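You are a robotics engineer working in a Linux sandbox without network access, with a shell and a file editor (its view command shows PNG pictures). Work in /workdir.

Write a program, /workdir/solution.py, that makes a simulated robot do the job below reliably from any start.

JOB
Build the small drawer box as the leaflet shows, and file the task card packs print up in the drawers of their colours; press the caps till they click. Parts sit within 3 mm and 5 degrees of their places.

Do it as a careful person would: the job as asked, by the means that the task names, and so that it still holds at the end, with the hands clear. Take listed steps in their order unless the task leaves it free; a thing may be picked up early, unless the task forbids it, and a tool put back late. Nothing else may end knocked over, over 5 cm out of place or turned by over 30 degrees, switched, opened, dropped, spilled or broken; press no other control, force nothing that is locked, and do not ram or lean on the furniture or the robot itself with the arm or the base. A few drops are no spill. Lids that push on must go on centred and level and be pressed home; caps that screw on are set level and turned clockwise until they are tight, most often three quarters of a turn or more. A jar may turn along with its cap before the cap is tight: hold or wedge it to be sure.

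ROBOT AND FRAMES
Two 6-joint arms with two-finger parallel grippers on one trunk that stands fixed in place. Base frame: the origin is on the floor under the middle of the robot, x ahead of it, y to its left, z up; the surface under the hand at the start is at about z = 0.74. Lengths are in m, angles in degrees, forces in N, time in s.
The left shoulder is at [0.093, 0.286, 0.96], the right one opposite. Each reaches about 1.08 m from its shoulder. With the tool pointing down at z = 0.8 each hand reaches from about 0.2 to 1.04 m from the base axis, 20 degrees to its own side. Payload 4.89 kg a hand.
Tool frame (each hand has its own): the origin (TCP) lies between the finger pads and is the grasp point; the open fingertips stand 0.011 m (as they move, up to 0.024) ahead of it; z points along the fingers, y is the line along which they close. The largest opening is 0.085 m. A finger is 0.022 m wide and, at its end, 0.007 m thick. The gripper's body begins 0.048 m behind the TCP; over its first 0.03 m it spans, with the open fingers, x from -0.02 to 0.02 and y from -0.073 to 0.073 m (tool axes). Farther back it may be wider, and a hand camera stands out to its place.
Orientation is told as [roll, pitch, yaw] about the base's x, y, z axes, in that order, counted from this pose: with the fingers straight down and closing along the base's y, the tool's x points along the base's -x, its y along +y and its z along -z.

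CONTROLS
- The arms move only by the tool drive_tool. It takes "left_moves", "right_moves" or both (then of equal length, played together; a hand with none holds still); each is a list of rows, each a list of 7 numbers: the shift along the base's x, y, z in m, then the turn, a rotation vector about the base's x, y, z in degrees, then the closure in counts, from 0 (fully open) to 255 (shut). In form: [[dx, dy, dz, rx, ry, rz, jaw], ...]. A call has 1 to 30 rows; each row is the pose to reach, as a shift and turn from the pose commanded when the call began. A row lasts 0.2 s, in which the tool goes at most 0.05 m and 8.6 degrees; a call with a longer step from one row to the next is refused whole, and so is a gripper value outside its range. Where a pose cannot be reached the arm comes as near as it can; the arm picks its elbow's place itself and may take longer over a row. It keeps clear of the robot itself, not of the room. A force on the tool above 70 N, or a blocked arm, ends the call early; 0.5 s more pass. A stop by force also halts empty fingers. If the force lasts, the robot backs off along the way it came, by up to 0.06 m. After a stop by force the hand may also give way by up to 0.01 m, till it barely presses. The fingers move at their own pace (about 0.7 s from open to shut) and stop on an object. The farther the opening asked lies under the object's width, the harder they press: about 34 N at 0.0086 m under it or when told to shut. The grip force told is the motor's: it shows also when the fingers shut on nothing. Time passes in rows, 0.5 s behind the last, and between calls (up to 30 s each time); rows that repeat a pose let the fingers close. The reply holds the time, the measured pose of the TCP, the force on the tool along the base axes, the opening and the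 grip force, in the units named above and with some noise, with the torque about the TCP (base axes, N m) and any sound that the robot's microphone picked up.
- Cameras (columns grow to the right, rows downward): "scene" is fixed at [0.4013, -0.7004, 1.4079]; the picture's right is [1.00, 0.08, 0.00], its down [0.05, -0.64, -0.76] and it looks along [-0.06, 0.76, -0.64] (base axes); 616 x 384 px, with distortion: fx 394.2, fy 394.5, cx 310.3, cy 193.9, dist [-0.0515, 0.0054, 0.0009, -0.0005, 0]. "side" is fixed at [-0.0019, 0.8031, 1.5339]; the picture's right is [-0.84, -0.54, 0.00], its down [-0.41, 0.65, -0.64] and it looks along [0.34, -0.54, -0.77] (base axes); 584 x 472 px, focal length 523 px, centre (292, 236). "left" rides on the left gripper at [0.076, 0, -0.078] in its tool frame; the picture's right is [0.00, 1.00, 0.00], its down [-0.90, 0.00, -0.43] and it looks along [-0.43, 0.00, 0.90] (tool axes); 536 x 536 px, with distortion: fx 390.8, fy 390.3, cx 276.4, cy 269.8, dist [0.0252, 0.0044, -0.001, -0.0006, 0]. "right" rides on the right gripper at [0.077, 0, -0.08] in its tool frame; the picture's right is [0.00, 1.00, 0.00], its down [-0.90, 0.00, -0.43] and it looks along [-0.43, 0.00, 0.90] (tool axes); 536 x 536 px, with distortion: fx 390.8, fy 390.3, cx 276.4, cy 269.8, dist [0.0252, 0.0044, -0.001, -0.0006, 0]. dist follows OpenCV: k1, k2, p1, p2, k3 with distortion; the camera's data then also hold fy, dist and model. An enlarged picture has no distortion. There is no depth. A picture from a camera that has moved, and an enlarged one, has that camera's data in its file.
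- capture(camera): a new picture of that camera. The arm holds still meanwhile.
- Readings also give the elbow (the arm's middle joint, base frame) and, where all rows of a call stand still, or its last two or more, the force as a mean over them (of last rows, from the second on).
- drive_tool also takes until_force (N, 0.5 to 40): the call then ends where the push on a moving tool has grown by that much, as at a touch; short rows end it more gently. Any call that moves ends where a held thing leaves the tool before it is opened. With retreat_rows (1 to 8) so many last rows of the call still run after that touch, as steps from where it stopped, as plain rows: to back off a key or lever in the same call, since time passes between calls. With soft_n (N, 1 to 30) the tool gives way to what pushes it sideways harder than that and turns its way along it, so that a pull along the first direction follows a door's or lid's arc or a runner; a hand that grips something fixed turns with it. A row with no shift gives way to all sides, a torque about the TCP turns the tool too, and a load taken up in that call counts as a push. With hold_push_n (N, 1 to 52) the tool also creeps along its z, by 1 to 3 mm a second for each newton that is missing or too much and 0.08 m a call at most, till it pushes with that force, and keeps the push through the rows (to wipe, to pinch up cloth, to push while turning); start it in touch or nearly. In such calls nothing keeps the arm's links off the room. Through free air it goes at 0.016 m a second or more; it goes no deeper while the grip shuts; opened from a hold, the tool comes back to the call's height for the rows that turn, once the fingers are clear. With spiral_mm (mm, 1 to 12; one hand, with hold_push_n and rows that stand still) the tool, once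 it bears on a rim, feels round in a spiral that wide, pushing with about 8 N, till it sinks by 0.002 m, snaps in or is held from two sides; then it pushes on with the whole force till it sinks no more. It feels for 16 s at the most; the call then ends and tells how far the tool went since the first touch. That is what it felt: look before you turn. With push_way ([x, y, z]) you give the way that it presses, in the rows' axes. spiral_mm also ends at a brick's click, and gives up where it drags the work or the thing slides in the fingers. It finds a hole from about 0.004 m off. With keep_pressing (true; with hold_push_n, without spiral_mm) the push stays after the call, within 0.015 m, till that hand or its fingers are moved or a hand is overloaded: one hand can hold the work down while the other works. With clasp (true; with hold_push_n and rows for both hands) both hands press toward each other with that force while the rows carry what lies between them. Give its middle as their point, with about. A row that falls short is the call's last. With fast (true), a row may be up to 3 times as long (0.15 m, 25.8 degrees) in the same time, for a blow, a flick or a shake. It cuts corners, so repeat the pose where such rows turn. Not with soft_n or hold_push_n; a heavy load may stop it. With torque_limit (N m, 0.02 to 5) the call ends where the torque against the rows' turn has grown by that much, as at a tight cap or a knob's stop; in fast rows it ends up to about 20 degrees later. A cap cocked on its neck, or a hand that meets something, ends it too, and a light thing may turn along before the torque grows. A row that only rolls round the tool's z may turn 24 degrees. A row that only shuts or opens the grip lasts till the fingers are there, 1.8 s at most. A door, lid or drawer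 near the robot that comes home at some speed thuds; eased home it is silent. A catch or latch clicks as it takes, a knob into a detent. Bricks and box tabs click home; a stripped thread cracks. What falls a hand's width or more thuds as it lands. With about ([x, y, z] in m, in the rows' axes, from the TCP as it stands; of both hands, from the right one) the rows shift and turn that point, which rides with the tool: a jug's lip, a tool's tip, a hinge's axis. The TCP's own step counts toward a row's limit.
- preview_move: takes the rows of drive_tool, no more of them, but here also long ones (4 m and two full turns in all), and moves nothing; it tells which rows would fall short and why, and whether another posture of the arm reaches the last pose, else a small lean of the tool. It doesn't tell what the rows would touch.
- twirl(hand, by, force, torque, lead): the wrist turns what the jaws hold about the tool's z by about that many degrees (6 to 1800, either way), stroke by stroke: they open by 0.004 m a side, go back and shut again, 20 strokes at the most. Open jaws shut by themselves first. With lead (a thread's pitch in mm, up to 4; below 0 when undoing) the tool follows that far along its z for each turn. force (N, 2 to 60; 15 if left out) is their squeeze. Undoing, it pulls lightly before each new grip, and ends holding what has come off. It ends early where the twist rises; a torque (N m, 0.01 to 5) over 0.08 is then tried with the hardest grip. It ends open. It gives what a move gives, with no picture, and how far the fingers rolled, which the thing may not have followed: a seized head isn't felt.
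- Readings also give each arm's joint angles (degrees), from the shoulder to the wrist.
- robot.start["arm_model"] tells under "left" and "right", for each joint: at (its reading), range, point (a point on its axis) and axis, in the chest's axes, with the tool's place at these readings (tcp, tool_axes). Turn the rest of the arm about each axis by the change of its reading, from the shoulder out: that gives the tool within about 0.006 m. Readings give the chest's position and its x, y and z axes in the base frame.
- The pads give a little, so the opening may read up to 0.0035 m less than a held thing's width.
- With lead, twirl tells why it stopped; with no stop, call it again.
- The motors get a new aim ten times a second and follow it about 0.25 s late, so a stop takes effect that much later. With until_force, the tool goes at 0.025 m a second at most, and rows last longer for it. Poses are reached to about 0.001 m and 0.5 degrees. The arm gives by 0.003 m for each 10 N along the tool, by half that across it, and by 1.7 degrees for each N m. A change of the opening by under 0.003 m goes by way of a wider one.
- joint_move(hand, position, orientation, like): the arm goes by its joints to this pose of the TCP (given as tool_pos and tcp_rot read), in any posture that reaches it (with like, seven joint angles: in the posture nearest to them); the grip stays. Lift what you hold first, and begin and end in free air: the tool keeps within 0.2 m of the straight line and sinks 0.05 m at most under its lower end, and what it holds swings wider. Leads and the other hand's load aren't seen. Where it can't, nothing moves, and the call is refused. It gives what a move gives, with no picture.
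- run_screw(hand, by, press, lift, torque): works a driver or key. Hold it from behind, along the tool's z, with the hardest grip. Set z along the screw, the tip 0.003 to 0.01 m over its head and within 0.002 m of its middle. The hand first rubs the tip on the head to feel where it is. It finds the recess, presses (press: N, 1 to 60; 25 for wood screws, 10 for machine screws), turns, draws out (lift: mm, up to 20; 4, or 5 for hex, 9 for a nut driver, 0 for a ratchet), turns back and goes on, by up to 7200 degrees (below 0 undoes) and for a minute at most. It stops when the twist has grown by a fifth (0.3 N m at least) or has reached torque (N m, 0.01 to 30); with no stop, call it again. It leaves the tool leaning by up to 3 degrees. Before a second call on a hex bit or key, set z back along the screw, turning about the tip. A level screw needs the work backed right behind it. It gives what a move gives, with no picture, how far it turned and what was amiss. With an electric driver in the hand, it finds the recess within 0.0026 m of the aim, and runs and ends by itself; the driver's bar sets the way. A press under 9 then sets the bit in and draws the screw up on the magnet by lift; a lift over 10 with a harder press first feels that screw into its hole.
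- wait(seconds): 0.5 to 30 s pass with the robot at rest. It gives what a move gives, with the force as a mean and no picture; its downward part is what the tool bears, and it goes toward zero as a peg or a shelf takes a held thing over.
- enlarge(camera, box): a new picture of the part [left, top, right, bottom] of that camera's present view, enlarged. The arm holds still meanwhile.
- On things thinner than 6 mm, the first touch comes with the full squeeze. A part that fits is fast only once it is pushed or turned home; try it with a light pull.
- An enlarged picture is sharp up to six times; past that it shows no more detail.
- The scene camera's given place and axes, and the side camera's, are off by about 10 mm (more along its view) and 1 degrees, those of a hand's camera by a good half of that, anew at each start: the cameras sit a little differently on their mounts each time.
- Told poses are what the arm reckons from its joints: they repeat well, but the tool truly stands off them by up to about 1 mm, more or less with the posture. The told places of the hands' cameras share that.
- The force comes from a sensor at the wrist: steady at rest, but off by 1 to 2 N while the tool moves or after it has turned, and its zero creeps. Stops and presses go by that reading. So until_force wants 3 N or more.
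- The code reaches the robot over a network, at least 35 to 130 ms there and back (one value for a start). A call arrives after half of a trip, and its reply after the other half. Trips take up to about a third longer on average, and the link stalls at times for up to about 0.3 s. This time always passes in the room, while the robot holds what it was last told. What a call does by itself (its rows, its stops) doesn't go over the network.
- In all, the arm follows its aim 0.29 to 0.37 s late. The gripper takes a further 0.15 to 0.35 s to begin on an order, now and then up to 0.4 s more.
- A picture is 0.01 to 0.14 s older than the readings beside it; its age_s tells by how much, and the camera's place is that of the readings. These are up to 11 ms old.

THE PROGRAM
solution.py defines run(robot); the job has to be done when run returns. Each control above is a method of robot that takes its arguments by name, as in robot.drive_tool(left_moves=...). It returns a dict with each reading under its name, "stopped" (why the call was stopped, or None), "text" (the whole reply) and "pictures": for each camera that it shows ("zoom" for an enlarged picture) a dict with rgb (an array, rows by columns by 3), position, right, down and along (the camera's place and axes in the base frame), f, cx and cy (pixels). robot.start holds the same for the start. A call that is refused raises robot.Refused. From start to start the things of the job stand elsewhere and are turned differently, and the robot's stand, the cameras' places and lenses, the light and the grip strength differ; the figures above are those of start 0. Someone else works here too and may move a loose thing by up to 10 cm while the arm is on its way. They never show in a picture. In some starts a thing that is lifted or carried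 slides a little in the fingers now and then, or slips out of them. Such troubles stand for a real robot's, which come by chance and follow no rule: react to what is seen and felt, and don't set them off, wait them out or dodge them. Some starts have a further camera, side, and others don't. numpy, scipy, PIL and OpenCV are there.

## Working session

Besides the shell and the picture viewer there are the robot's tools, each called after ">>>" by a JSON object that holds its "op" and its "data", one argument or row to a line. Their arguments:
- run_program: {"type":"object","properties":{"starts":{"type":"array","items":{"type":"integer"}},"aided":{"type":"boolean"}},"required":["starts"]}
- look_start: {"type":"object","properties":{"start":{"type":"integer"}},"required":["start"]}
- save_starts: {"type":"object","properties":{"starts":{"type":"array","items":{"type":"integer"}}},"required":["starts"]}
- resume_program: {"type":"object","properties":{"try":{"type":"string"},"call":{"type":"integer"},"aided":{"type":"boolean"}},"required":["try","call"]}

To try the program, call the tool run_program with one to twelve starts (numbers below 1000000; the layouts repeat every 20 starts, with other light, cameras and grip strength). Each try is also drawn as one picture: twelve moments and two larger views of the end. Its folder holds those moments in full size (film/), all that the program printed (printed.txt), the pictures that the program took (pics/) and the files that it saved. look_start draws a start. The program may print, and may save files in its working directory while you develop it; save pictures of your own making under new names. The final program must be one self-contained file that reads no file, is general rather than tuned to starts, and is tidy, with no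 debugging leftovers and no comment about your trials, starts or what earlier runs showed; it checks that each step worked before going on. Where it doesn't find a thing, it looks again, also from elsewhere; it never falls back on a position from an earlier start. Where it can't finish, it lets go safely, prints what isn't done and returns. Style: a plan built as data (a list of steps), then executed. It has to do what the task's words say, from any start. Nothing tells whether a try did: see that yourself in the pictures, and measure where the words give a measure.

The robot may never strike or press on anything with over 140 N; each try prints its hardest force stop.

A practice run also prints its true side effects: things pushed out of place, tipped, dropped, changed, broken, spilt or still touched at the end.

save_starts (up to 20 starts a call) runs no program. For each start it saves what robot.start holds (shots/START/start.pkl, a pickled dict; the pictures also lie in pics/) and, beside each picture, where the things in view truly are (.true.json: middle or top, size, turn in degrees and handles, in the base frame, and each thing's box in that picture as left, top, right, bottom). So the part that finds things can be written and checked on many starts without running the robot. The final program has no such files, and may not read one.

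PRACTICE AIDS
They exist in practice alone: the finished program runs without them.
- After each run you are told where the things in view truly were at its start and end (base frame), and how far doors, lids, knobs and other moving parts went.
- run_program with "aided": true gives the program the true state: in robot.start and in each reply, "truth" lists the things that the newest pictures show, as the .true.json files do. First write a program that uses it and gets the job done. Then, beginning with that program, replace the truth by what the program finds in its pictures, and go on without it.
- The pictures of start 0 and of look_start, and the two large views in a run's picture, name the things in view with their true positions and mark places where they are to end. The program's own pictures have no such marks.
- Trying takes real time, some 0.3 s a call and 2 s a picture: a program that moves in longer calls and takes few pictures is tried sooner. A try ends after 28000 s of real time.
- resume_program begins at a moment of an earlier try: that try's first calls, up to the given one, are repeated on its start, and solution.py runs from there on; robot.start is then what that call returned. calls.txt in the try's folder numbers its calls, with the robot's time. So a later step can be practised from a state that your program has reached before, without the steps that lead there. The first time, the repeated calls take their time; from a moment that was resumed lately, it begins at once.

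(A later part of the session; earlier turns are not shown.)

View /workdir/v/a.jpg

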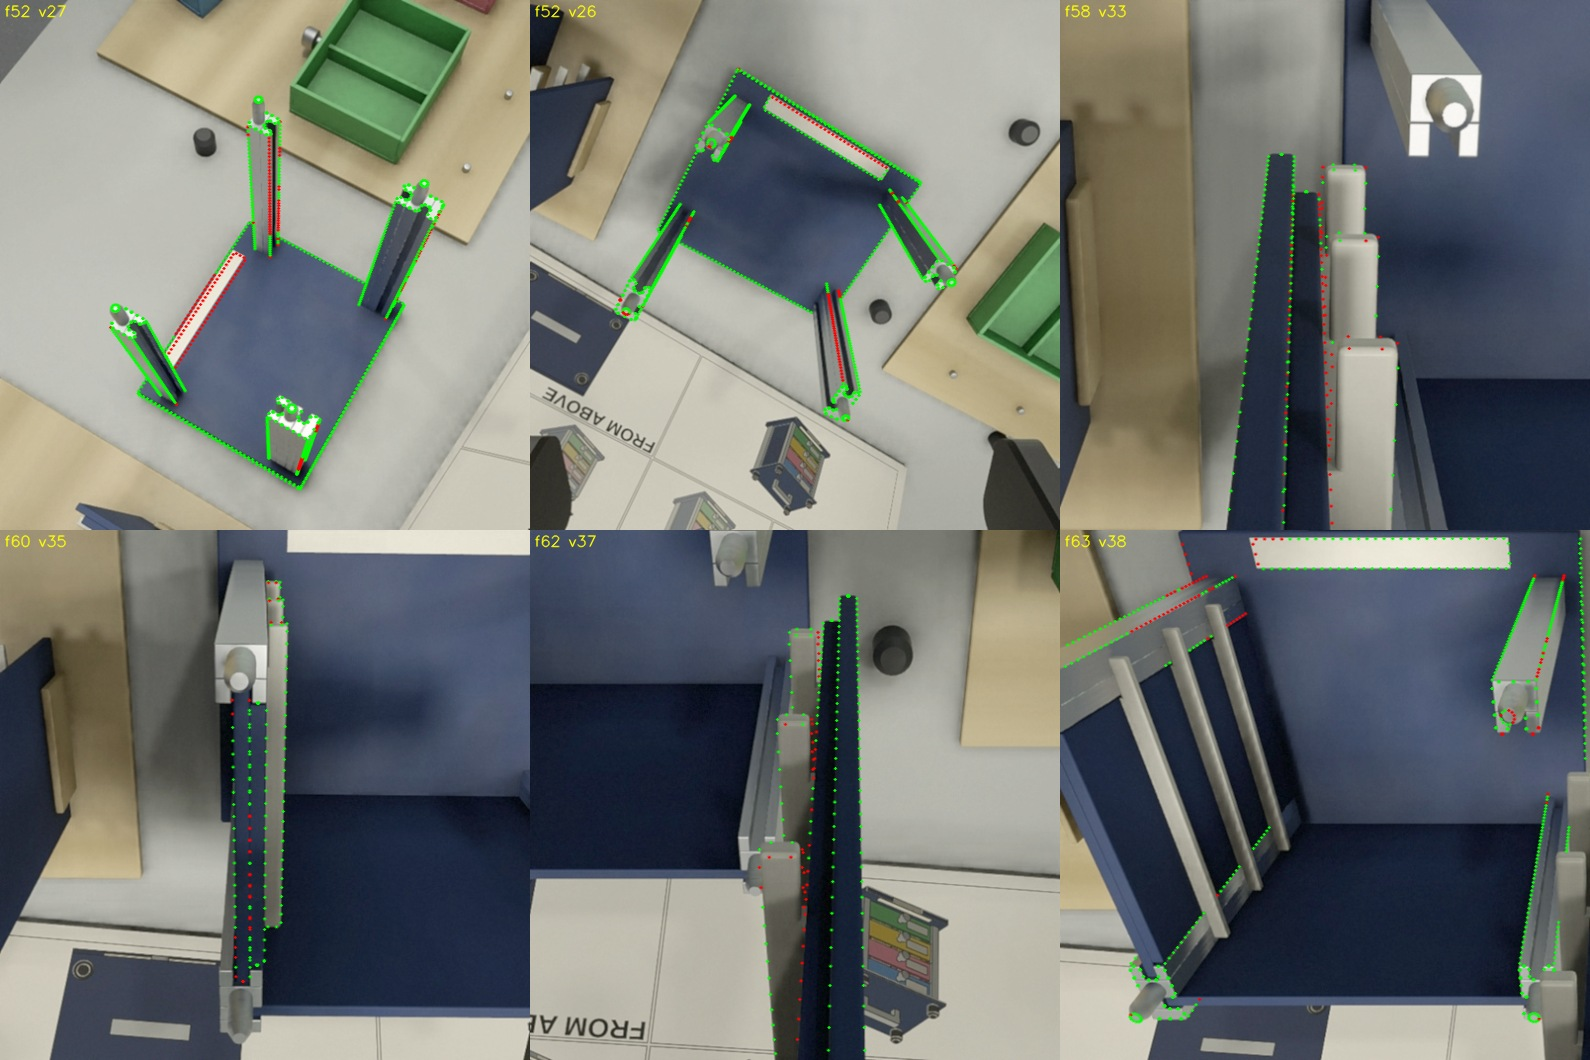

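```bash
cd /workdir && ls && wc -l src/*.py *.py && cat build.sh extra.py && cat src/a_core.py
```

```text
__pycache__
build.sh
cal.py
cal2.py
dev.py
devtail.py
dims.py
ed.py
extra.py
fing.py
grid.py
lg.sh
m2.py
m3.py
m4.py
m5.py
m6.py
meas1.py
mkstate.py
mock.py
mont.py
off.py
pics
runs
sf.py
shots
solution.py
src
st
start0
t1.py
t2.py
t3.py
t4.py
t5.py
tab.py
v
x0.py
   234 src/a_core.py
   285 src/b_vision.py
   137 src/c_parts.py
   135 src/d_find.py
   298 src/e_bench.py
   306 src/f_job.py
    59 cal.py
    20 cal2.py
     3 dev.py
    76 devtail.py
    34 dims.py
    20 ed.py
     1 extra.py
    18 fing.py
    11 grid.py
    13 m2.py
     4 m3.py
     5 m4.py
    12 m5.py
     7 m6.py
    57 meas1.py
    13 mkstate.py
    48 mock.py
    12 mont.py
    28 off.py
    30 sf.py
  1473 solution.py
    11 t1.py
    29 t2.py
    23 t3.py
     5 t4.py
    16 t5.py
     6 tab.py
    39 x0.py
  3468 total
#!/bin/bash
# usage: build.sh final | build.sh dev "skip1,skip2"
cd /workdir; cat src/*.py > solution.py
if [ "$1" != final ]; then cat devtail.py >> solution.py; echo "SKIP=[w for w in '$2'.split(',') if w]" >> solution.py; [ -f extra.py ] && cat extra.py >> solution.py; fi
python3 -m py_compile solution.py && wc -l solution.py
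LAX=True
"""Builds the card drawer box and files the task card packs in it.

Lengths are in mm and angles in degrees; poses are 4 x 4 matrices in the base frame.
"""
import itertools
from collections import Counter
from dataclasses import dataclass, field
from functools import cached_property, lru_cache

import cv2
import numpy as np
from scipy.optimize import least_squares
from scipy.spatial.transform import Rotation

# ---------------------------------------------------------------- poses


def shift(x=0.0, y=0.0, z=0.0):
    pose = np.eye(4)
    pose[:3, 3] = x, y, z
    return pose


def turn(x=0.0, y=0.0, z=0.0):
    pose = np.eye(4)
    pose[:3, :3] = cv2.Rodrigues(np.radians([x, y, z]))[0]
    return pose


def inverse(pose):
    return np.linalg.inv(pose)


def apply(pose, points):
    return np.asarray(points, float) @ pose[:3, :3].T + pose[:3, 3]


def unit(vectors):
    return vectors / np.maximum(np.linalg.norm(vectors, axis=-1, keepdims=True), 1e-9)


def wrap(angle, period=360.0):
    return (angle + period / 2) % period - period / 2


def rotation_of(pose):
    return Rotation.from_matrix(pose[:3, :3]).as_rotvec(degrees=True)


def yaw_of(pose):
    return np.degrees(np.arctan2(pose[1, 0] - pose[0, 1], pose[0, 0] + pose[1, 1]))


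def tilt_of(pose):
    return np.degrees(np.arccos(np.clip(pose[2, 2], -1, 1)))


def level(x, y, z, yaw=0.0):
    return shift(x, y, z) @ turn(z=yaw)


def raised(pose, height):
    return shift(z=height) @ pose


def distance(a, b):
    return np.linalg.norm(a[:3, 3] - b[:3, 3])


def angle(a, b):
    return np.linalg.norm(rotation_of(a @ inverse(b)))


def between(a, b, step, swing):
    """Poses on the straight way from a to b, at most step and swing apart."""
    move, spin = b[:3, 3] - a[:3, 3], rotation_of(inverse(a) @ b)
    count = int(max(np.linalg.norm(move) / step, np.linalg.norm(spin) / swing)) + 1
    return [shift(*move * k / count) @ a @ turn(*spin * k / count) for k in range(1, count + 1)]


# ---------------------------------------------------------------- hands

DOWN = turn(y=180)
FULL_GAP = 85.3
CAMERA_LEAN = 25.5
CAMERA_MOUNT = shift(77, 0, -80) @ turn(y=-CAMERA_LEAN) @ turn(z=90)


class Setback(Exception):
    """A step did not work out; it may be tried again."""


def tool_pose(x, y, z, yaw=0.0, lean=0.0):
    """The tool pointing down; a positive lean takes the wrist away from the camera's side."""
    return shift(x, y, z) @ turn(z=yaw) @ turn(y=lean) @ DOWN


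def fingertip(gap):
    """How far the fingertips stand ahead of the tool's origin at this opening."""
    return np.sqrt(57.5 ** 2 - (gap / 2 - 5.7) ** 2) - 33.1


def skin(solid, spacing):
    """Points all over a solid's faces."""
    spans = [np.linspace(a, b, int(np.ceil((b - a) / spacing)) + 1) for a, b in solid.T]
    points = np.array(list(itertools.product(*spans)))
    return points[((points == solid[0]) | (points == solid[1])).any(axis=1)]


@lru_cache(maxsize=None)
def gripper_points(gap):
    """Points on the fingers, the gripper's body and the camera, in the tool's frame."""
    y, z = gap / 2, fingertip(gap)
    finger = np.vstack([skin(box(11, (y, y + 7.5), (z, z - 38)), 6), skin(box(8, (y, y + 15), (z - 20, z - 45)), 9),
                        skin(box(14, (y, y + 30), (z - 45, z - 62)), 12), skin(box(20, (0, 64 + gap / 9), (z - 64, -90)), 14)])
    body = [box(45, 45, (-85, -200)), box((-52, 0), 20, (-65, -105)), box((60, 105), 22, (-70, -115))]
    return np.vstack([finger, finger * [1, -1, 1], *(skin(solid, 18) for solid in body)])


class Hand:
    """One arm with its gripper and camera."""

    def __init__(self, robot, name):
        self.robot, self.name = robot, name
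        self.side = 1 if name == "left" else -1
        self.base = np.array([60.0, 420.0 * self.side])
        self.mount = CAMERA_MOUNT
        self.white = np.ones(3)
        self.lens = robot.start["pictures"][name]
        self.jaw, self.load = 0, None
        self.read(robot.start)

    def read(self, reply):
        self.pose = shift(*np.multiply(reply[self.name + "_tool_pos"], 1000))
        spin = Rotation.from_euler("xyz", reply[self.name + "_tcp_rot"], degrees=True)
        self.pose[:3, :3] = spin.as_matrix() @ DOWN[:3, :3]
        self.gap = reply[self.name + "_finger_gap"] * 1000
        self.force = np.array(reply[self.name + "_wrist_force"])
        self.stopped, self.text = reply["stopped"], reply["text"]

    def rows(self, poses):
        rows = [[*(pose[:3, 3] - self.pose[:3, 3]) / 1000, *rotation_of(pose @ inverse(self.pose)), self.jaw]
                for pose in poses]
        return {self.name + "_moves": np.round(rows, 6).tolist()}

    def drive(self, poses, **options):
        """Plays one row for each pose, till they are done or the robot stops."""
        poses = list(poses)
        while poses:
            count = next((k for k, pose in enumerate(poses[:30]) if angle(pose, self.pose) > 170), 30)
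            lead_in = between(self.pose, poses[0], 49.5, 8.5)[:-1]
            if lead_in:
                poses = lead_in + poses
                continue
            self.read(self.robot.drive_tool(**self.rows(poses[:count]), **options))
            last, poses = poses[:count][-1], poses[count:]
            if f"{self.name} hand out of reach" in self.text and (distance(last, self.pose) > 8 or angle(last, self.pose) > 3):
                raise Setback(f"the {self.name} hand fell short")
            if self.stopped and "left the tool" in self.stopped:
                raise Setback(f"something slipped out of the {self.name} hand")
            if self.stopped and not options:
                raise Setback(f"the {self.name} hand was {self.stopped}")
            if self.stopped:
                return

    def move(self, pose, step=45.0, rest=2, **options):
        self.drive(between(self.pose, pose, step, 8) + [pose] * rest, **options)

    def set_gap(self, gap):
        """Sets the opening that the next rows ask for."""
        self.jaw = round(float(np.interp(gap, [0, 18.4, 42.3, 65.2, FULL_GAP], [255, 200, 130, 60, 0])))

    def grip(self, gap):
        self.set_gap(gap)
        self.drive([self.pose])

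    def rise(self, height):
        """Goes straight up and then opens fully."""
        self.move(raised(self.pose, height), step=25, rest=0)
        self.grip(FULL_GAP)

    def heading(self, pose):
        """The tool's yaw at which the wrist joint is in the middle of its range."""
        x, y = apply(pose, [0, 0, -240])[:2] - self.base
        return np.degrees(np.arctan2(y, x) + self.side * np.arcsin(min(1.0, 133 / np.hypot(x, y))))

    def wrist(self, pose):
        return wrap(yaw_of(pose @ DOWN) - self.heading(pose))

    def reaches(self, pose):
        wrist = apply(pose, [0, 0, -240])
        return (np.interp(wrist[2], [1010, 1190], [285, 210]) < np.linalg.norm(wrist[:2] - self.base)
                and np.linalg.norm(wrist - [*self.base, 960]) < 855 and abs(self.wrist(pose)) < 168)

    def swing(self, a, b):
        """Poses from a to b that turn the way the wrist allows and keep off the arm's own base.

        A held thing turns about its own middle.
        """
        pivot = shift(*apply(self.load.offset, self.load.kind.middle)) if self.load else np.eye(4)
        yaws = [self.heading(pose) + self.wrist(pose) for pose in (a, b)]
        leans = [rotation_of(turn(z=-yaw) @ pose @ DOWN) for yaw, pose in zip(yaws, (a, b))]
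        start, end = (a @ pivot)[:3, 3], (b @ pivot)[:3, 3]
        nearest = min(290, *(np.linalg.norm(apply(pose, [0, 0, -240])[:2] - self.base) for pose in (a, b)))
        count = int(max(distance(a, b) / 42, (abs(yaws[1] - yaws[0]) + np.linalg.norm(leans[1] - leans[0])) / 8.3)) + 1
        poses = [a]
        for share in np.arange(1, count + 1) / count:
            yaw, lean = yaws[0] + share * (yaws[1] - yaws[0]), leans[0] + share * (leans[1] - leans[0])
            pose = level(*start + share * (end - start), yaw) @ turn(*lean) @ DOWN @ inverse(pivot)
            out = apply(pose, [0, 0, -240])[:2] - self.base
            poses += between(poses[-1], shift(*out * max(0, nearest / np.linalg.norm(out) - 1)) @ pose, 49, 8.4)
        return poses[1:]

    def previews(self, *poses):
        """Whether the arm can go through these poses from where it is."""
        way = [pose for a, b in zip((self.pose, *poses), poses) for pose in self.swing(a, b)[::-6][::-1]]
        try:
            return "fall short" not in self.robot.preview_move(**self.rows(way[-30:]))["text"]
        except self.robot.Refused:
            return True

    def look(self, points=None):
        """A picture from where the hand is, enlarged round these points if there are any."""
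        if points is not None:
            local = apply(inverse(self.pose @ self.mount), points)
            pixels = local[:, :2] / np.maximum(local[:, 2:], 1) * self.lens["f"] + [self.lens["cx"], self.lens["cy"]]
            size = len(self.lens["rgb"])
            low, high = pixels.min(axis=0).clip(0, size), pixels.max(axis=0).clip(0, size)
            width = int(max(*(high - low), size / 5))
            if width < 0.85 * size:
                left, top = ((low + high - width) / 2).clip(0, size - width).astype(int).tolist()
                reply = self.robot.enlarge(camera=self.name, box=[left, top, left + width, top + width])
                return View(self, reply["pictures"]["zoom"])
        return View(self, self.robot.capture(camera=self.name)["pictures"][self.name])
```

```bash
cd /workdir && cat src/b_vision.py src/c_parts.py
```

```text
# ---------------------------------------------------------------- shapes

def box(x, y, z):
    """A solid given by its span along each axis; a single number spans both ways from zero."""
    return np.array([sorted(span) if np.ndim(span) else (-span, span) for span in (x, y, z)], float).T


def corners(solid):
    return np.array(list(itertools.product(*solid.T)))


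def edges(*solids):
    lines = {(tuple(a), tuple(b)) for solid in solids for a, b in itertools.combinations(corners(solid), 2)
             if np.count_nonzero(a != b) == 1}
    return sorted(lines)


def ring(x, y, z, radius, count=12):
    points = [(x + radius * np.cos(a), y + radius * np.sin(a), z) for a in np.linspace(0, 2 * np.pi, count + 1)]
    return list(zip(points, points[1:]))


class Shape:
    """Solids that take up room and hide what is behind them, and the edges to look for."""

    def __init__(self, solids, lines, spacing=3.0):
        self.solids = np.array(solids).reshape(-1, 2, 3)
        points, tangents = [], []
        for a, b in np.array(lines, float):
            count = max(1, round(np.linalg.norm(b - a) / spacing))
            points += [a + (b - a) * (k + 0.5) / count for k in range(count)]
            tangents += [unit(b - a)] * count
        self.points, self.tangents = np.array(points), np.array(tangents)

    def hides(self, pose, eye, points):
        eye, points = apply(inverse(pose), eye), apply(inverse(pose), points)
        rays = (points - eye)[:, None] + 1e-9
        low, high = (self.solids[:, 0] + 0.02 - eye) / rays, (self.solids[:, 1] - 0.02 - eye) / rays
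        enter, leave = np.minimum(low, high).max(axis=2), np.maximum(low, high).min(axis=2)
        return ((enter < leave) & (enter < 1) & (leave > 0)).any(axis=1)


# ---------------------------------------------------------------- pictures

def sample(image, pixels):
    return cv2.remap(image, pixels.astype(np.float32), None, cv2.INTER_LINEAR, borderMode=cv2.BORDER_REPLICATE)


class View:
    """A picture of a hand's camera, free of distortion, with the tool's pose at that moment."""

    def __init__(self, hand, picture):
        self.hand, self.tool, self.gap = hand, hand.pose.copy(), hand.gap
        self.focal = np.array([picture["f"], picture.get("fy", picture["f"])])
        self.centre = np.array([picture["cx"], picture["cy"]]) - 0.5
        self.rgb = np.asarray(picture["rgb"], np.float32)
        self.size = np.array(self.rgb.shape[1::-1])
        if picture.get("dist") is not None:
            lens = np.eye(3)
            lens[[0, 1], [0, 1]], lens[:2, 2] = self.focal, self.centre
            maps = cv2.initUndistortRectifyMap(lens, np.array(picture["dist"], float), None, lens,
                                               tuple(self.size.tolist()), cv2.CV_32FC1)
            self.rgb = cv2.remap(self.rgb, *maps, cv2.INTER_CUBIC, borderMode=cv2.BORDER_REPLICATE).clip(0, 255)
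        self.tone = cv2.GaussianBlur(self.rgb, (0, 0), 0.7)

    @property
    def camera(self):
        return self.tool @ self.hand.mount

    @property
    def eye(self):
        return self.camera[:3, 3]

    @cached_property
    def shades(self):
        """Hue, strength of colour and lightness, measured against the table."""
        return cv2.split(cv2.cvtColor(np.float32(self.tone / self.hand.white), cv2.COLOR_RGB2HSV))

    @cached_property
    def steepness(self):
        """A weight for each pixel that is high where it looks straight down past the fingers."""
        rays = self.rays(np.dstack(np.meshgrid(*map(np.arange, self.size))))
        return np.float32(np.clip(-rays[..., 2], 0, 1) ** 8 * self.open_area())

    def project(self, points):
        local = apply(inverse(self.camera), points)
        return local[..., :2] / np.maximum(local[..., 2:], 1) * self.focal + self.centre

    def rays(self, pixels):
        flat = (np.asarray(pixels, float) - self.centre) / self.focal
        return unit(np.concatenate([flat, np.ones_like(flat[..., :1])], axis=-1) @ self.camera[:3, :3].T)

    def at_height(self, pixels, z):
        rays = self.rays(pixels)
        return self.eye + rays * (z - self.eye[2]) / np.minimum(rays[..., 2:], -1e-3)

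    def outline(self, *clouds):
        """A mask of what the hulls of these point clouds cover."""
        mask = np.zeros(self.rgb.shape[:2], np.uint8)
        for cloud in clouds:
            pixels = np.round(self.project(cloud).clip(-9000, 9000)).astype(np.int32)
            cv2.fillConvexPoly(mask, cv2.convexHull(pixels), 1)
        return mask

    def open_area(self):
        """A mask of the picture without its border and the hand's own fingers."""
        y, z = self.gap / 2, fingertip(self.gap)
        pad = corners(box(12, (y - 0.8, y + 8.5), (z + 1, z - 39)))
        back = corners(box(9, (y, y + 16), (z - 8, z - 45)))
        link = np.vstack([corners(box(15, (y - 1, y + 20), (z - 35, -45))), corners(box(15, (y - 4, 80), (z - 44, -50)))])
        mask = 1 - self.outline(*(apply(self.tool, part * [1, side, 1]) for part in (pad, back, link) for side in (1, -1)))
        mask[:4], mask[-4:], mask[:, :4], mask[:, -4:] = 0, 0, 0, 0
        return mask

    def edge_table(self, pixels, normals, reach):
        """For half-pixel steps along each normal: where the nearest colour edge is, and how clear."""
        steps = np.arange(-2 * reach, 2 * reach + 1) / 2
        line = pixels[:, None] + steps[None, :, None] * normals[:, None]
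        along = normals[:, None, ::-1] * [1, -1]
        colour = np.mean([sample(self.tone, line + k * along) for k in (-2, -1, 0, 1, 2)], axis=0)
        light = cv2.blur(colour.mean(axis=2), (11, 1))
        slope = np.linalg.norm(np.gradient(colour, axis=1), axis=2) * 2
        before, after = np.roll(slope, 1, axis=1), np.roll(slope, -1, axis=1)
        clarity = slope / (slope + 4 + 0.06 * light)
        peak = (slope > before) & (slope >= after) & (slope > 2 + 0.015 * light)
        peak &= slope > 0.3 * cv2.dilate(slope, np.ones((1, 13), np.uint8))
        peak[:, [0, -1]] = False
        place = steps + 0.25 * (after - before) / np.maximum(2 * slope - before - after, 1e-6)
        index = np.arange(len(steps))
        left = np.maximum.accumulate(np.where(peak, index, -9999), axis=1)
        right = np.minimum.accumulate(np.where(peak, index, 9999)[:, ::-1], axis=1)[:, ::-1]
        nearest = np.where(index - left <= right - index, left, right).clip(0, len(steps) - 1)
        return np.take_along_axis(np.where(peak, place, 999), nearest, 1), np.take_along_axis(clarity, nearest, 1)


def nudge(change):
    return shift(*change[:3]) @ turn(*change[3:6])


def edge_samples(shape, pose, view, others, past_fingers):
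    """The shape's edge points that this view shows, with their pixels and normals."""
    points = apply(pose, shape.points)
    pixels = view.project(points)
    along = view.project(apply(pose, shape.points + shape.tangents)) - pixels
    seen = ((pixels > 4) & (pixels < view.size - 5)).all(axis=1)
    seen &= np.abs(np.sum(unit(points - view.eye) * (shape.tangents @ pose[:3, :3].T), axis=1)) < 0.997
    if past_fingers:
        seen &= sample(view.open_area(), pixels[None])[0] > 0
    for other, place in [(shape, pose), *others]:
        seen &= ~other.hides(place, view.eye, points)
    return shape.points[seen], pixels[seen], unit(along[seen, ::-1] * [-1, 1])


@dataclass
class Fit:
    pose: np.ndarray
    support: float = 0.0
    matches: list = field(default_factory=list)


def fit(shape, guess, views, spread, others=(), axes=np.eye(4), past_fingers=True):
    """Moves the shape from the guess till its edges lie on those of the pictures.

    spread tells how far off the guess may be along and about the given axes of the shape.
    """
    def placed(change):
        return guess @ axes @ nudge(change * spread) @ inverse(axes)

    spread = np.maximum(np.array(spread, float), 1e-3)
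    total, result = np.zeros(6), Fit(guess)
    for tries, reach, widths in ((400, 45, (4, 3, 2, 1.5, 1, 1)), (40, 10, (2, 1.5, 1, 1, 0.8)), (1, 5, (1, 0.8, 0.8, 0.8))):
        pose = placed(total)
        found = [(view, *edge_samples(shape, pose, view, others, past_fingers)) for view in views]
        found = [entry for entry in found if len(entry[1])]
        if sum(len(entry[1]) for entry in found) < 6:
            return result
        slopes = np.vstack([
            np.stack([np.sum((view.project(apply(placed(total + 0.01 * axis), points)) - pixels)
                             * normals, axis=1) * 100 for axis in np.eye(6)], axis=1)
            for view, points, pixels, normals in found])
        places, clarity = (np.vstack(part) for part in zip(*(view.edge_table(*rest, reach) for view, _, *rest in found)))
        # One pixel, or as many as 0.3 mm take up in a close view.
        grain = np.concatenate([np.maximum(1, 0.3 * view.focal[0] / np.linalg.norm(apply(pose, points) - view.eye, axis=1))
                                for view, points, _, _ in found])
        rows = np.arange(len(slopes))

        def match(changes, width):
            offsets = changes @ slopes.T
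            columns = np.round(2 * (offsets + reach)).astype(int).clip(0, 4 * reach)
            misses = (places[rows, columns] - offsets) / grain
            return misses, clarity[rows, columns] * np.exp(-0.5 * (misses / width) ** 2)

        def best(changes, width, count):
            scores = match(changes, width)[1].mean(axis=1) - 0.004 * np.sum((total + changes) ** 2, axis=1)
            return changes[np.argsort(-scores)[:count]]

        changes = np.random.default_rng(0).normal(size=(10 * tries - 9, 6)) * (0.8 if tries > 100 else 0.25)
        changes[0] = 0
        changes = np.vstack([changes[:1], best(changes, widths[0], tries // 5)])
        design = slopes / grain[:, None]
        products = (design[:, :, None] * design[:, None, :]).reshape(-1, 36)
        for width in widths:
            misses, weights = match(changes, width)
            normal = (weights @ products).reshape(-1, 6, 6) + np.eye(6)
            changes = changes + np.linalg.solve(normal, ((weights * misses) @ design - total - changes)[..., None])[..., 0]
        change = best(changes, widths[-1], 1)
        misses = match(change, 1)[0][0]
        total = total + change[0]
        good, offsets = np.abs(misses) < 1.1, misses * grain + slopes @ change[0]
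        ends = np.cumsum([len(entry[1]) for entry in found])[:-1]
        matches = [(view, points[ok], (pixels + normals * offset[:, None])[ok], normals[ok])
                   for (view, points, pixels, normals), ok, offset in zip(found, np.split(good, ends), np.split(offsets, ends))]
        result = Fit(placed(total), good.mean(), matches)
    return result


# ---------------------------------------------------------------- camera calibration

PAD = FULL_GAP / 2
PAD_LINES = [((-5, PAD, 11), (7, PAD, 11)), ((-10.9, PAD, 5), (-10.9, PAD, -12)), ((11, PAD + 1.6, 6), (11, PAD + 1.6, -23)),
             *[((10, PAD + 0.7, 9.1), (10, PAD + 1.8, 9.1))] * 5]
PAD_EDGES = Shape([], [np.multiply(line, [1, side, 1]) for line in PAD_LINES for side in (1, -1)], spacing=0.7)


def feature_pairs(views):
    """Pixels that show the same spot, for each two views."""
    sift = cv2.SIFT_create(contrastThreshold=0.015, enable_precise_upscale=True)
    features = []
    for view in views:
        grey = view.rgb.mean(axis=2)
        grey = (grey * 220 / np.percentile(grey, 97)).clip(0, 255).astype(np.uint8)
        keys, codes = sift.detectAndCompute(grey, cv2.erode(view.open_area(), np.ones((9, 9), np.uint8)))
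        if len(keys) > 8:
            features.append((view, np.array([key.pt for key in keys]), codes))
    pairs = []
    for (a, spots_a, codes_a), (b, spots_b, codes_b) in itertools.combinations(features, 2):
        alike = [first for first, second in cv2.BFMatcher().knnMatch(codes_a, codes_b, k=2)
                 if first.distance < 0.72 * second.distance]
        if len(alike) > 5 and np.linalg.norm(a.eye - b.eye) > 40:
            pairs.append((a, b, spots_a[[m.queryIdx for m in alike]], spots_b[[m.trainIdx for m in alike]]))
    return pairs


def ray_misses(a, b, pixels_a, pixels_b):
    """By how many pixels the rays of two views pass each other."""
    way, rays_b = unit(b.eye - a.eye), b.rays(pixels_b)
    plane_a, plane_b = np.cross(way, a.rays(pixels_a)), np.cross(way, rays_b)
    return a.focal[0] * np.sum(plane_a * rays_b, axis=1) / np.sqrt(np.sum(plane_a ** 2 + plane_b ** 2, axis=1))


def crossings(a, b, pixels_a, pixels_b):
    rays_a, rays_b = a.rays(pixels_a), b.rays(pixels_b)
    across = np.cross(rays_b, np.cross(rays_a, rays_b))
    return a.eye + rays_a * ((across @ (b.eye - a.eye)) / (np.sum(rays_a * across, axis=1) + 1e-12))[:, None]


def calibrate(hand, views):
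    """Finds how the camera sits on the hand, from the open fingers and from spots seen twice.

    Gives those spots' places.
    """
    still = View(hand, {"f": views[0].focal[0], "fy": views[0].focal[1], "cx": views[0].centre[0] + 0.5,
                        "cy": views[0].centre[1] + 0.5, "rgb": np.mean([view.rgb for view in views], axis=0)})
    still.tool = np.eye(4)
    pads = fit(PAD_EDGES, np.eye(4), [still], (5, 5, 5, 0.3, 0.3, 0.6), past_fingers=False)
    if pads.support < 0.6:
        raise Setback(f"the {hand.name} camera does not show its fingers")
    _, points, pixels, normals = pads.matches[0]
    first = hand.mount = inverse(pads.pose) @ hand.mount
    pairs = feature_pairs(views)

    def misses(change):
        hand.mount = first @ nudge(change)
        at_pads = np.sum((still.project(points) - pixels) * normals, axis=1)
        return np.concatenate([0.7 * at_pads, *(ray_misses(*pair) for pair in pairs)])

    change = np.zeros(6)
    for limit, scale in ((15, 1.5), (2, 0.4), (1, 0.3)):
        keep = [np.abs(ray_misses(*pair)) < limit for pair in pairs]
        pairs = [(a, b, at_a[ok], at_b[ok]) for (a, b, at_a, at_b), ok in zip(pairs, keep) if ok.sum() > 3]
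        change = least_squares(misses, change, loss="cauchy", f_scale=scale, xtol=1e-4).x
        misses(change)
    return np.vstack([crossings(*pair) for pair in pairs])


# ---------------------------------------------------------------- parts
# Each part has its origin under its middle; x runs across the box and y to its back.

TABLE = 740.0
COLOURS = ("green", "yellow", "pink", "blue")
SIDES = (1, -1)


def patch(x, y, z, step=6.0):
    """Points that fill a level rectangle."""
    low, high = box(x, y, 0)
    spans = [np.linspace(a, b, int(np.ceil((b - a) / step)) + 1) for a, b in zip(low[:2], high[:2])]
    return np.array(list(itertools.product(*spans, [z])))


def loop(points, z):
    return [((*a, z), (*b, z)) for a, b in zip(points, points[1:] + points[:1])]


def border(x, y, z):
    return edges(box(x, y, (z, z)))


def short_edges(*solids):
    return [(a, b) for a, b in edges(*solids) if np.linalg.norm(np.subtract(a, b)) < 4]


def dots(lines, spacing=10.0):
    return Shape([], lines, spacing).points


def mirrored(items, axis=0):
    return [*items, *(np.multiply(item, 1 - 2 * np.eye(3)[axis]) for item in items)]


@dataclass(eq=False)
class Kind:
    """A kind of part.

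    pattern lists (tint, whether it is there, points); twins are the yaws that it can't tell apart.
    """
    name: str
    shape: Shape
    pattern: list
    twins: tuple = (0,)
    grips: list = field(default_factory=list)

    def __post_init__(self):
        self.bounds = np.array([self.shape.solids[:, 0].min(axis=0), self.shape.solids[:, 1].max(axis=0)])
        self.middle = self.bounds.mean(axis=0)
        self.radius = np.linalg.norm(self.bounds[1] - self.middle)


POST_TOP, PIN_TOP = 141.5, 156.0
PINS = [(58.8 * x, 42.5 * y) for y in SIDES for x in SIDES]
FRONT_POST = [(53.8, -46), (64.2, -46), (64.2, -34), (61.2, -34), (61.2, -39), (56.6, -39), (56.6, -34), (53.8, -34)]
BACK_POST = [(53.8, 34), (56.6, 34), (56.6, 39), (61.2, 39), (61.2, 34), (64.2, 34), (64.2, 54), (53.8, 54),
             (53.8, 50), (58.9, 50), (58.9, 45.5), (53.8, 45.5)]
POSTS = mirrored([box((53.8, 64.2), span, (10, POST_TOP)) for span in ((-46, -34), (34, 54))])
FRAME = Kind("frame", Shape(
    [box(70, 60, (0, 10)), *POSTS, *(box((x - 2.5, x + 2.5), (y - 2.5, y + 2.5), (POST_TOP, PIN_TOP)) for x, y in PINS)],
    [*edges(box(70, 60, (0, 10))), *border(45, (-57, -48), 10.2), *(line for line in edges(*POSTS) if line[0][2] != line[1][2]),
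     *mirrored(loop(FRONT_POST, POST_TOP) + loop(BACK_POST, POST_TOP)) * 3,
     *(line for x, y in PINS for line in ring(x, y, PIN_TOP, 1.6))]),
    [("navy", True, patch(64, (-42, 54), 10, 12)), ("white", True, patch(40, (-53, -52), 10)),
     ("navy", False, dots(border(77, 67, 7), 15))])

RUNNERS = [box((-10.25, -5.25), 43, (z - 3, z)) for z in (33, 66, 99)]
SIDE_SOLIDS = [box(1.75, 38.3, (0, 129)), box((-5.25, -1.75), 33.25, (0, 129)), *RUNNERS]
SIDE = Kind("side panel", Shape(SIDE_SOLIDS, edges(*SIDE_SOLIDS) + short_edges(*SIDE_SOLIDS[:2]) * 6),
            [*(("navy", True, patch((-2, -2), 31, z)) for z in (125, 112)),
             ("navy", False, np.vstack([patch((-2, -2), (44, 50), 125), patch((-2, -2), (-44, -50), 125)])),
             ("navy", False, np.vstack([patch((x, x), 30, 133) for x in (-11, 7)]))], (0, 180))

BACK_SOLID = box(57.75, 1.75, (0, 129))
BACK = Kind("back panel", Shape([BACK_SOLID], edges(BACK_SOLID) + short_edges(BACK_SOLID) * 12),
            [*(("navy", True, patch(53, 0, z)) for z in (125, 112)),
             ("navy", False, np.vstack(mirrored([patch((63, 69), 0, 125)]))),
             ("navy", False, np.vstack([patch(50, (y, y), 133) for y in (-8, 8)]))])

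RIM = 28.0
WALLS = [*mirrored([box((50, 52.5), 43.75, (0, RIM))]), box(52.5, (41.25, 43.75), (0, RIM)), box(52.5, (-43.75, -40.75), (0, RIM))]
KNOB_LINES = [*mirrored([((7, -58, 14), (7, -52.5, 14)), ((3.8, -51, 14), (3.8, -44.5, 14))]),
              *(apply(shift(0, y, 14) @ turn(x=90), line) for y in (-59, -51.75) for line in ring(0, 0, 0, 6.8)[:6])]
DRAWER = Kind("drawer", Shape(
    [*WALLS, box(52.5, 43.75, (0, 3)), box(1.25, 43.75, (0, 17)), box(4.5, (-60, -51.75), (9.5, 18.5))],
    [*edges(box(52.5, 43.75, (0, RIM))), *border(50, (-40.75, 41.25), RIM), *mirrored([((1.25, -40, 17), (1.25, 40, 17))]),
     *KNOB_LINES * 2]),
    [("strong", True, dots(border(46, 37, 22) + border(20, 15, 22))), ("strong", False, dots(border(60, 51, 16)))], (0, 180))

PACK = Kind("pack", Shape([box(20, 35, (0, 18))], edges(box(20, 35, (0, 18))) + mirrored([((-20, 8, 18), (20, 8, 18))], 1), 2),
            [("strong", True, patch(16, 4, 18)), *(("pale", True, part) for part in mirrored([patch(16, (12, 31), 18)], 1)),
             ("strong", False, dots(border(27, 14, 18), 6))])

HANDLE = box(30, 5.5, (18, 26))
PLATE = Kind("top plate", Shape(
    [box(70, 56.25, (0, 4)), HANDLE, *mirrored([box((22, 30), 5.5, (4, 18))])],
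    [*edges(box(70, 56.25, (0, 4))), *border(29.7, 5.3, 26.1), *(line for x, y in PINS for line in ring(x, y, 4, 3.7))]),
    [("navy", True, np.vstack(mirrored([patch(64, (18, 50), 4, 12)], 1))), ("metal", True, patch(25, 2, 26)),
     ("navy", False, dots(border(76, 62, 4), 15))])

CAP = Kind("cap", Shape([box(5.6, 5.6, (0, 12)), box(7.4, 3, (0, 12)), box(3, 7.4, (0, 12)), box(3.5, 3.5, (0, 15))],
                        ring(0, 0, 0, 8, 24) + ring(0, 0, 12, 8, 24) + ring(0, 0, 15, 5, 24)),
           [("black", True, patch(4, 4, 9, 4)), ("black", False, dots(ring(0, 0, 9, 14, 16)))])

LEAFLET = Kind("leaflet", Shape([box(213, (0, 345), (-260, 0))], []), [])
LEAFLET_PLAN_VIEW = patch((61, 141), (22, 82), 0)


@dataclass(eq=False)
class Grip:
    """The tool's pose on a part, the part's width there and the opening to come with."""
    pose: np.ndarray
    width: float
    opening: int
    cost: float = 0.0


def grips(spots, yaws, width, opening, leans=(0, -12, 12, -25, 25), cost=0.0):
    """Grips whose fingertips end at these spots."""
    return [Grip(tool_pose(x, y, z, yaw, lean) @ shift(z=-fingertip(width) - abs(lean) / 12),
                 width, opening, cost + abs(lean) / 6)
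            for x, y, z in spots for yaw in yaws for lean in leans]


ACROSS, ALONG = (90, -90), (0, 180)
FRAME.grips = grips([(59 * side, y, 111) for side in SIDES for y in (-40, 44)], ACROSS, 10.4, 34, (0,))
SIDE.grips = grips([(-1.75, 0, 106)], ACROSS, 7, 26, (0, -15, 15))
BACK.grips = grips([(0, 0, 104)], ALONG, 3.5, 24, (0, -15, 15))
DRAWER.grips = grips([(0, -2, 7)], ACROSS, 2.5, 22, (0, -12, 12, -22, 22))
KNOB_GRIPS = [Grip(tool_pose(0, -68.3, 28.2, -90, 28), 14, 36)]
PACK.grips = (grips([(0, 0, 10)], ACROSS, 40, 56) + grips([(0, 0, 10)], ACROSS, 40, 47, cost=4)
              + grips([(0, 0, 10)], ALONG, 70, 84, cost=6) + grips([(0, -15, 10), (0, 15, 10)], ACROSS, 40, 50, cost=9))
PLATE.grips = grips([(0, 0, 11)], ALONG, 11, 36)
CAP.grips = grips([(0, 0, 4)], range(0, 360, 30), 16, 32, (0, -15, 15, -28, 28))
```

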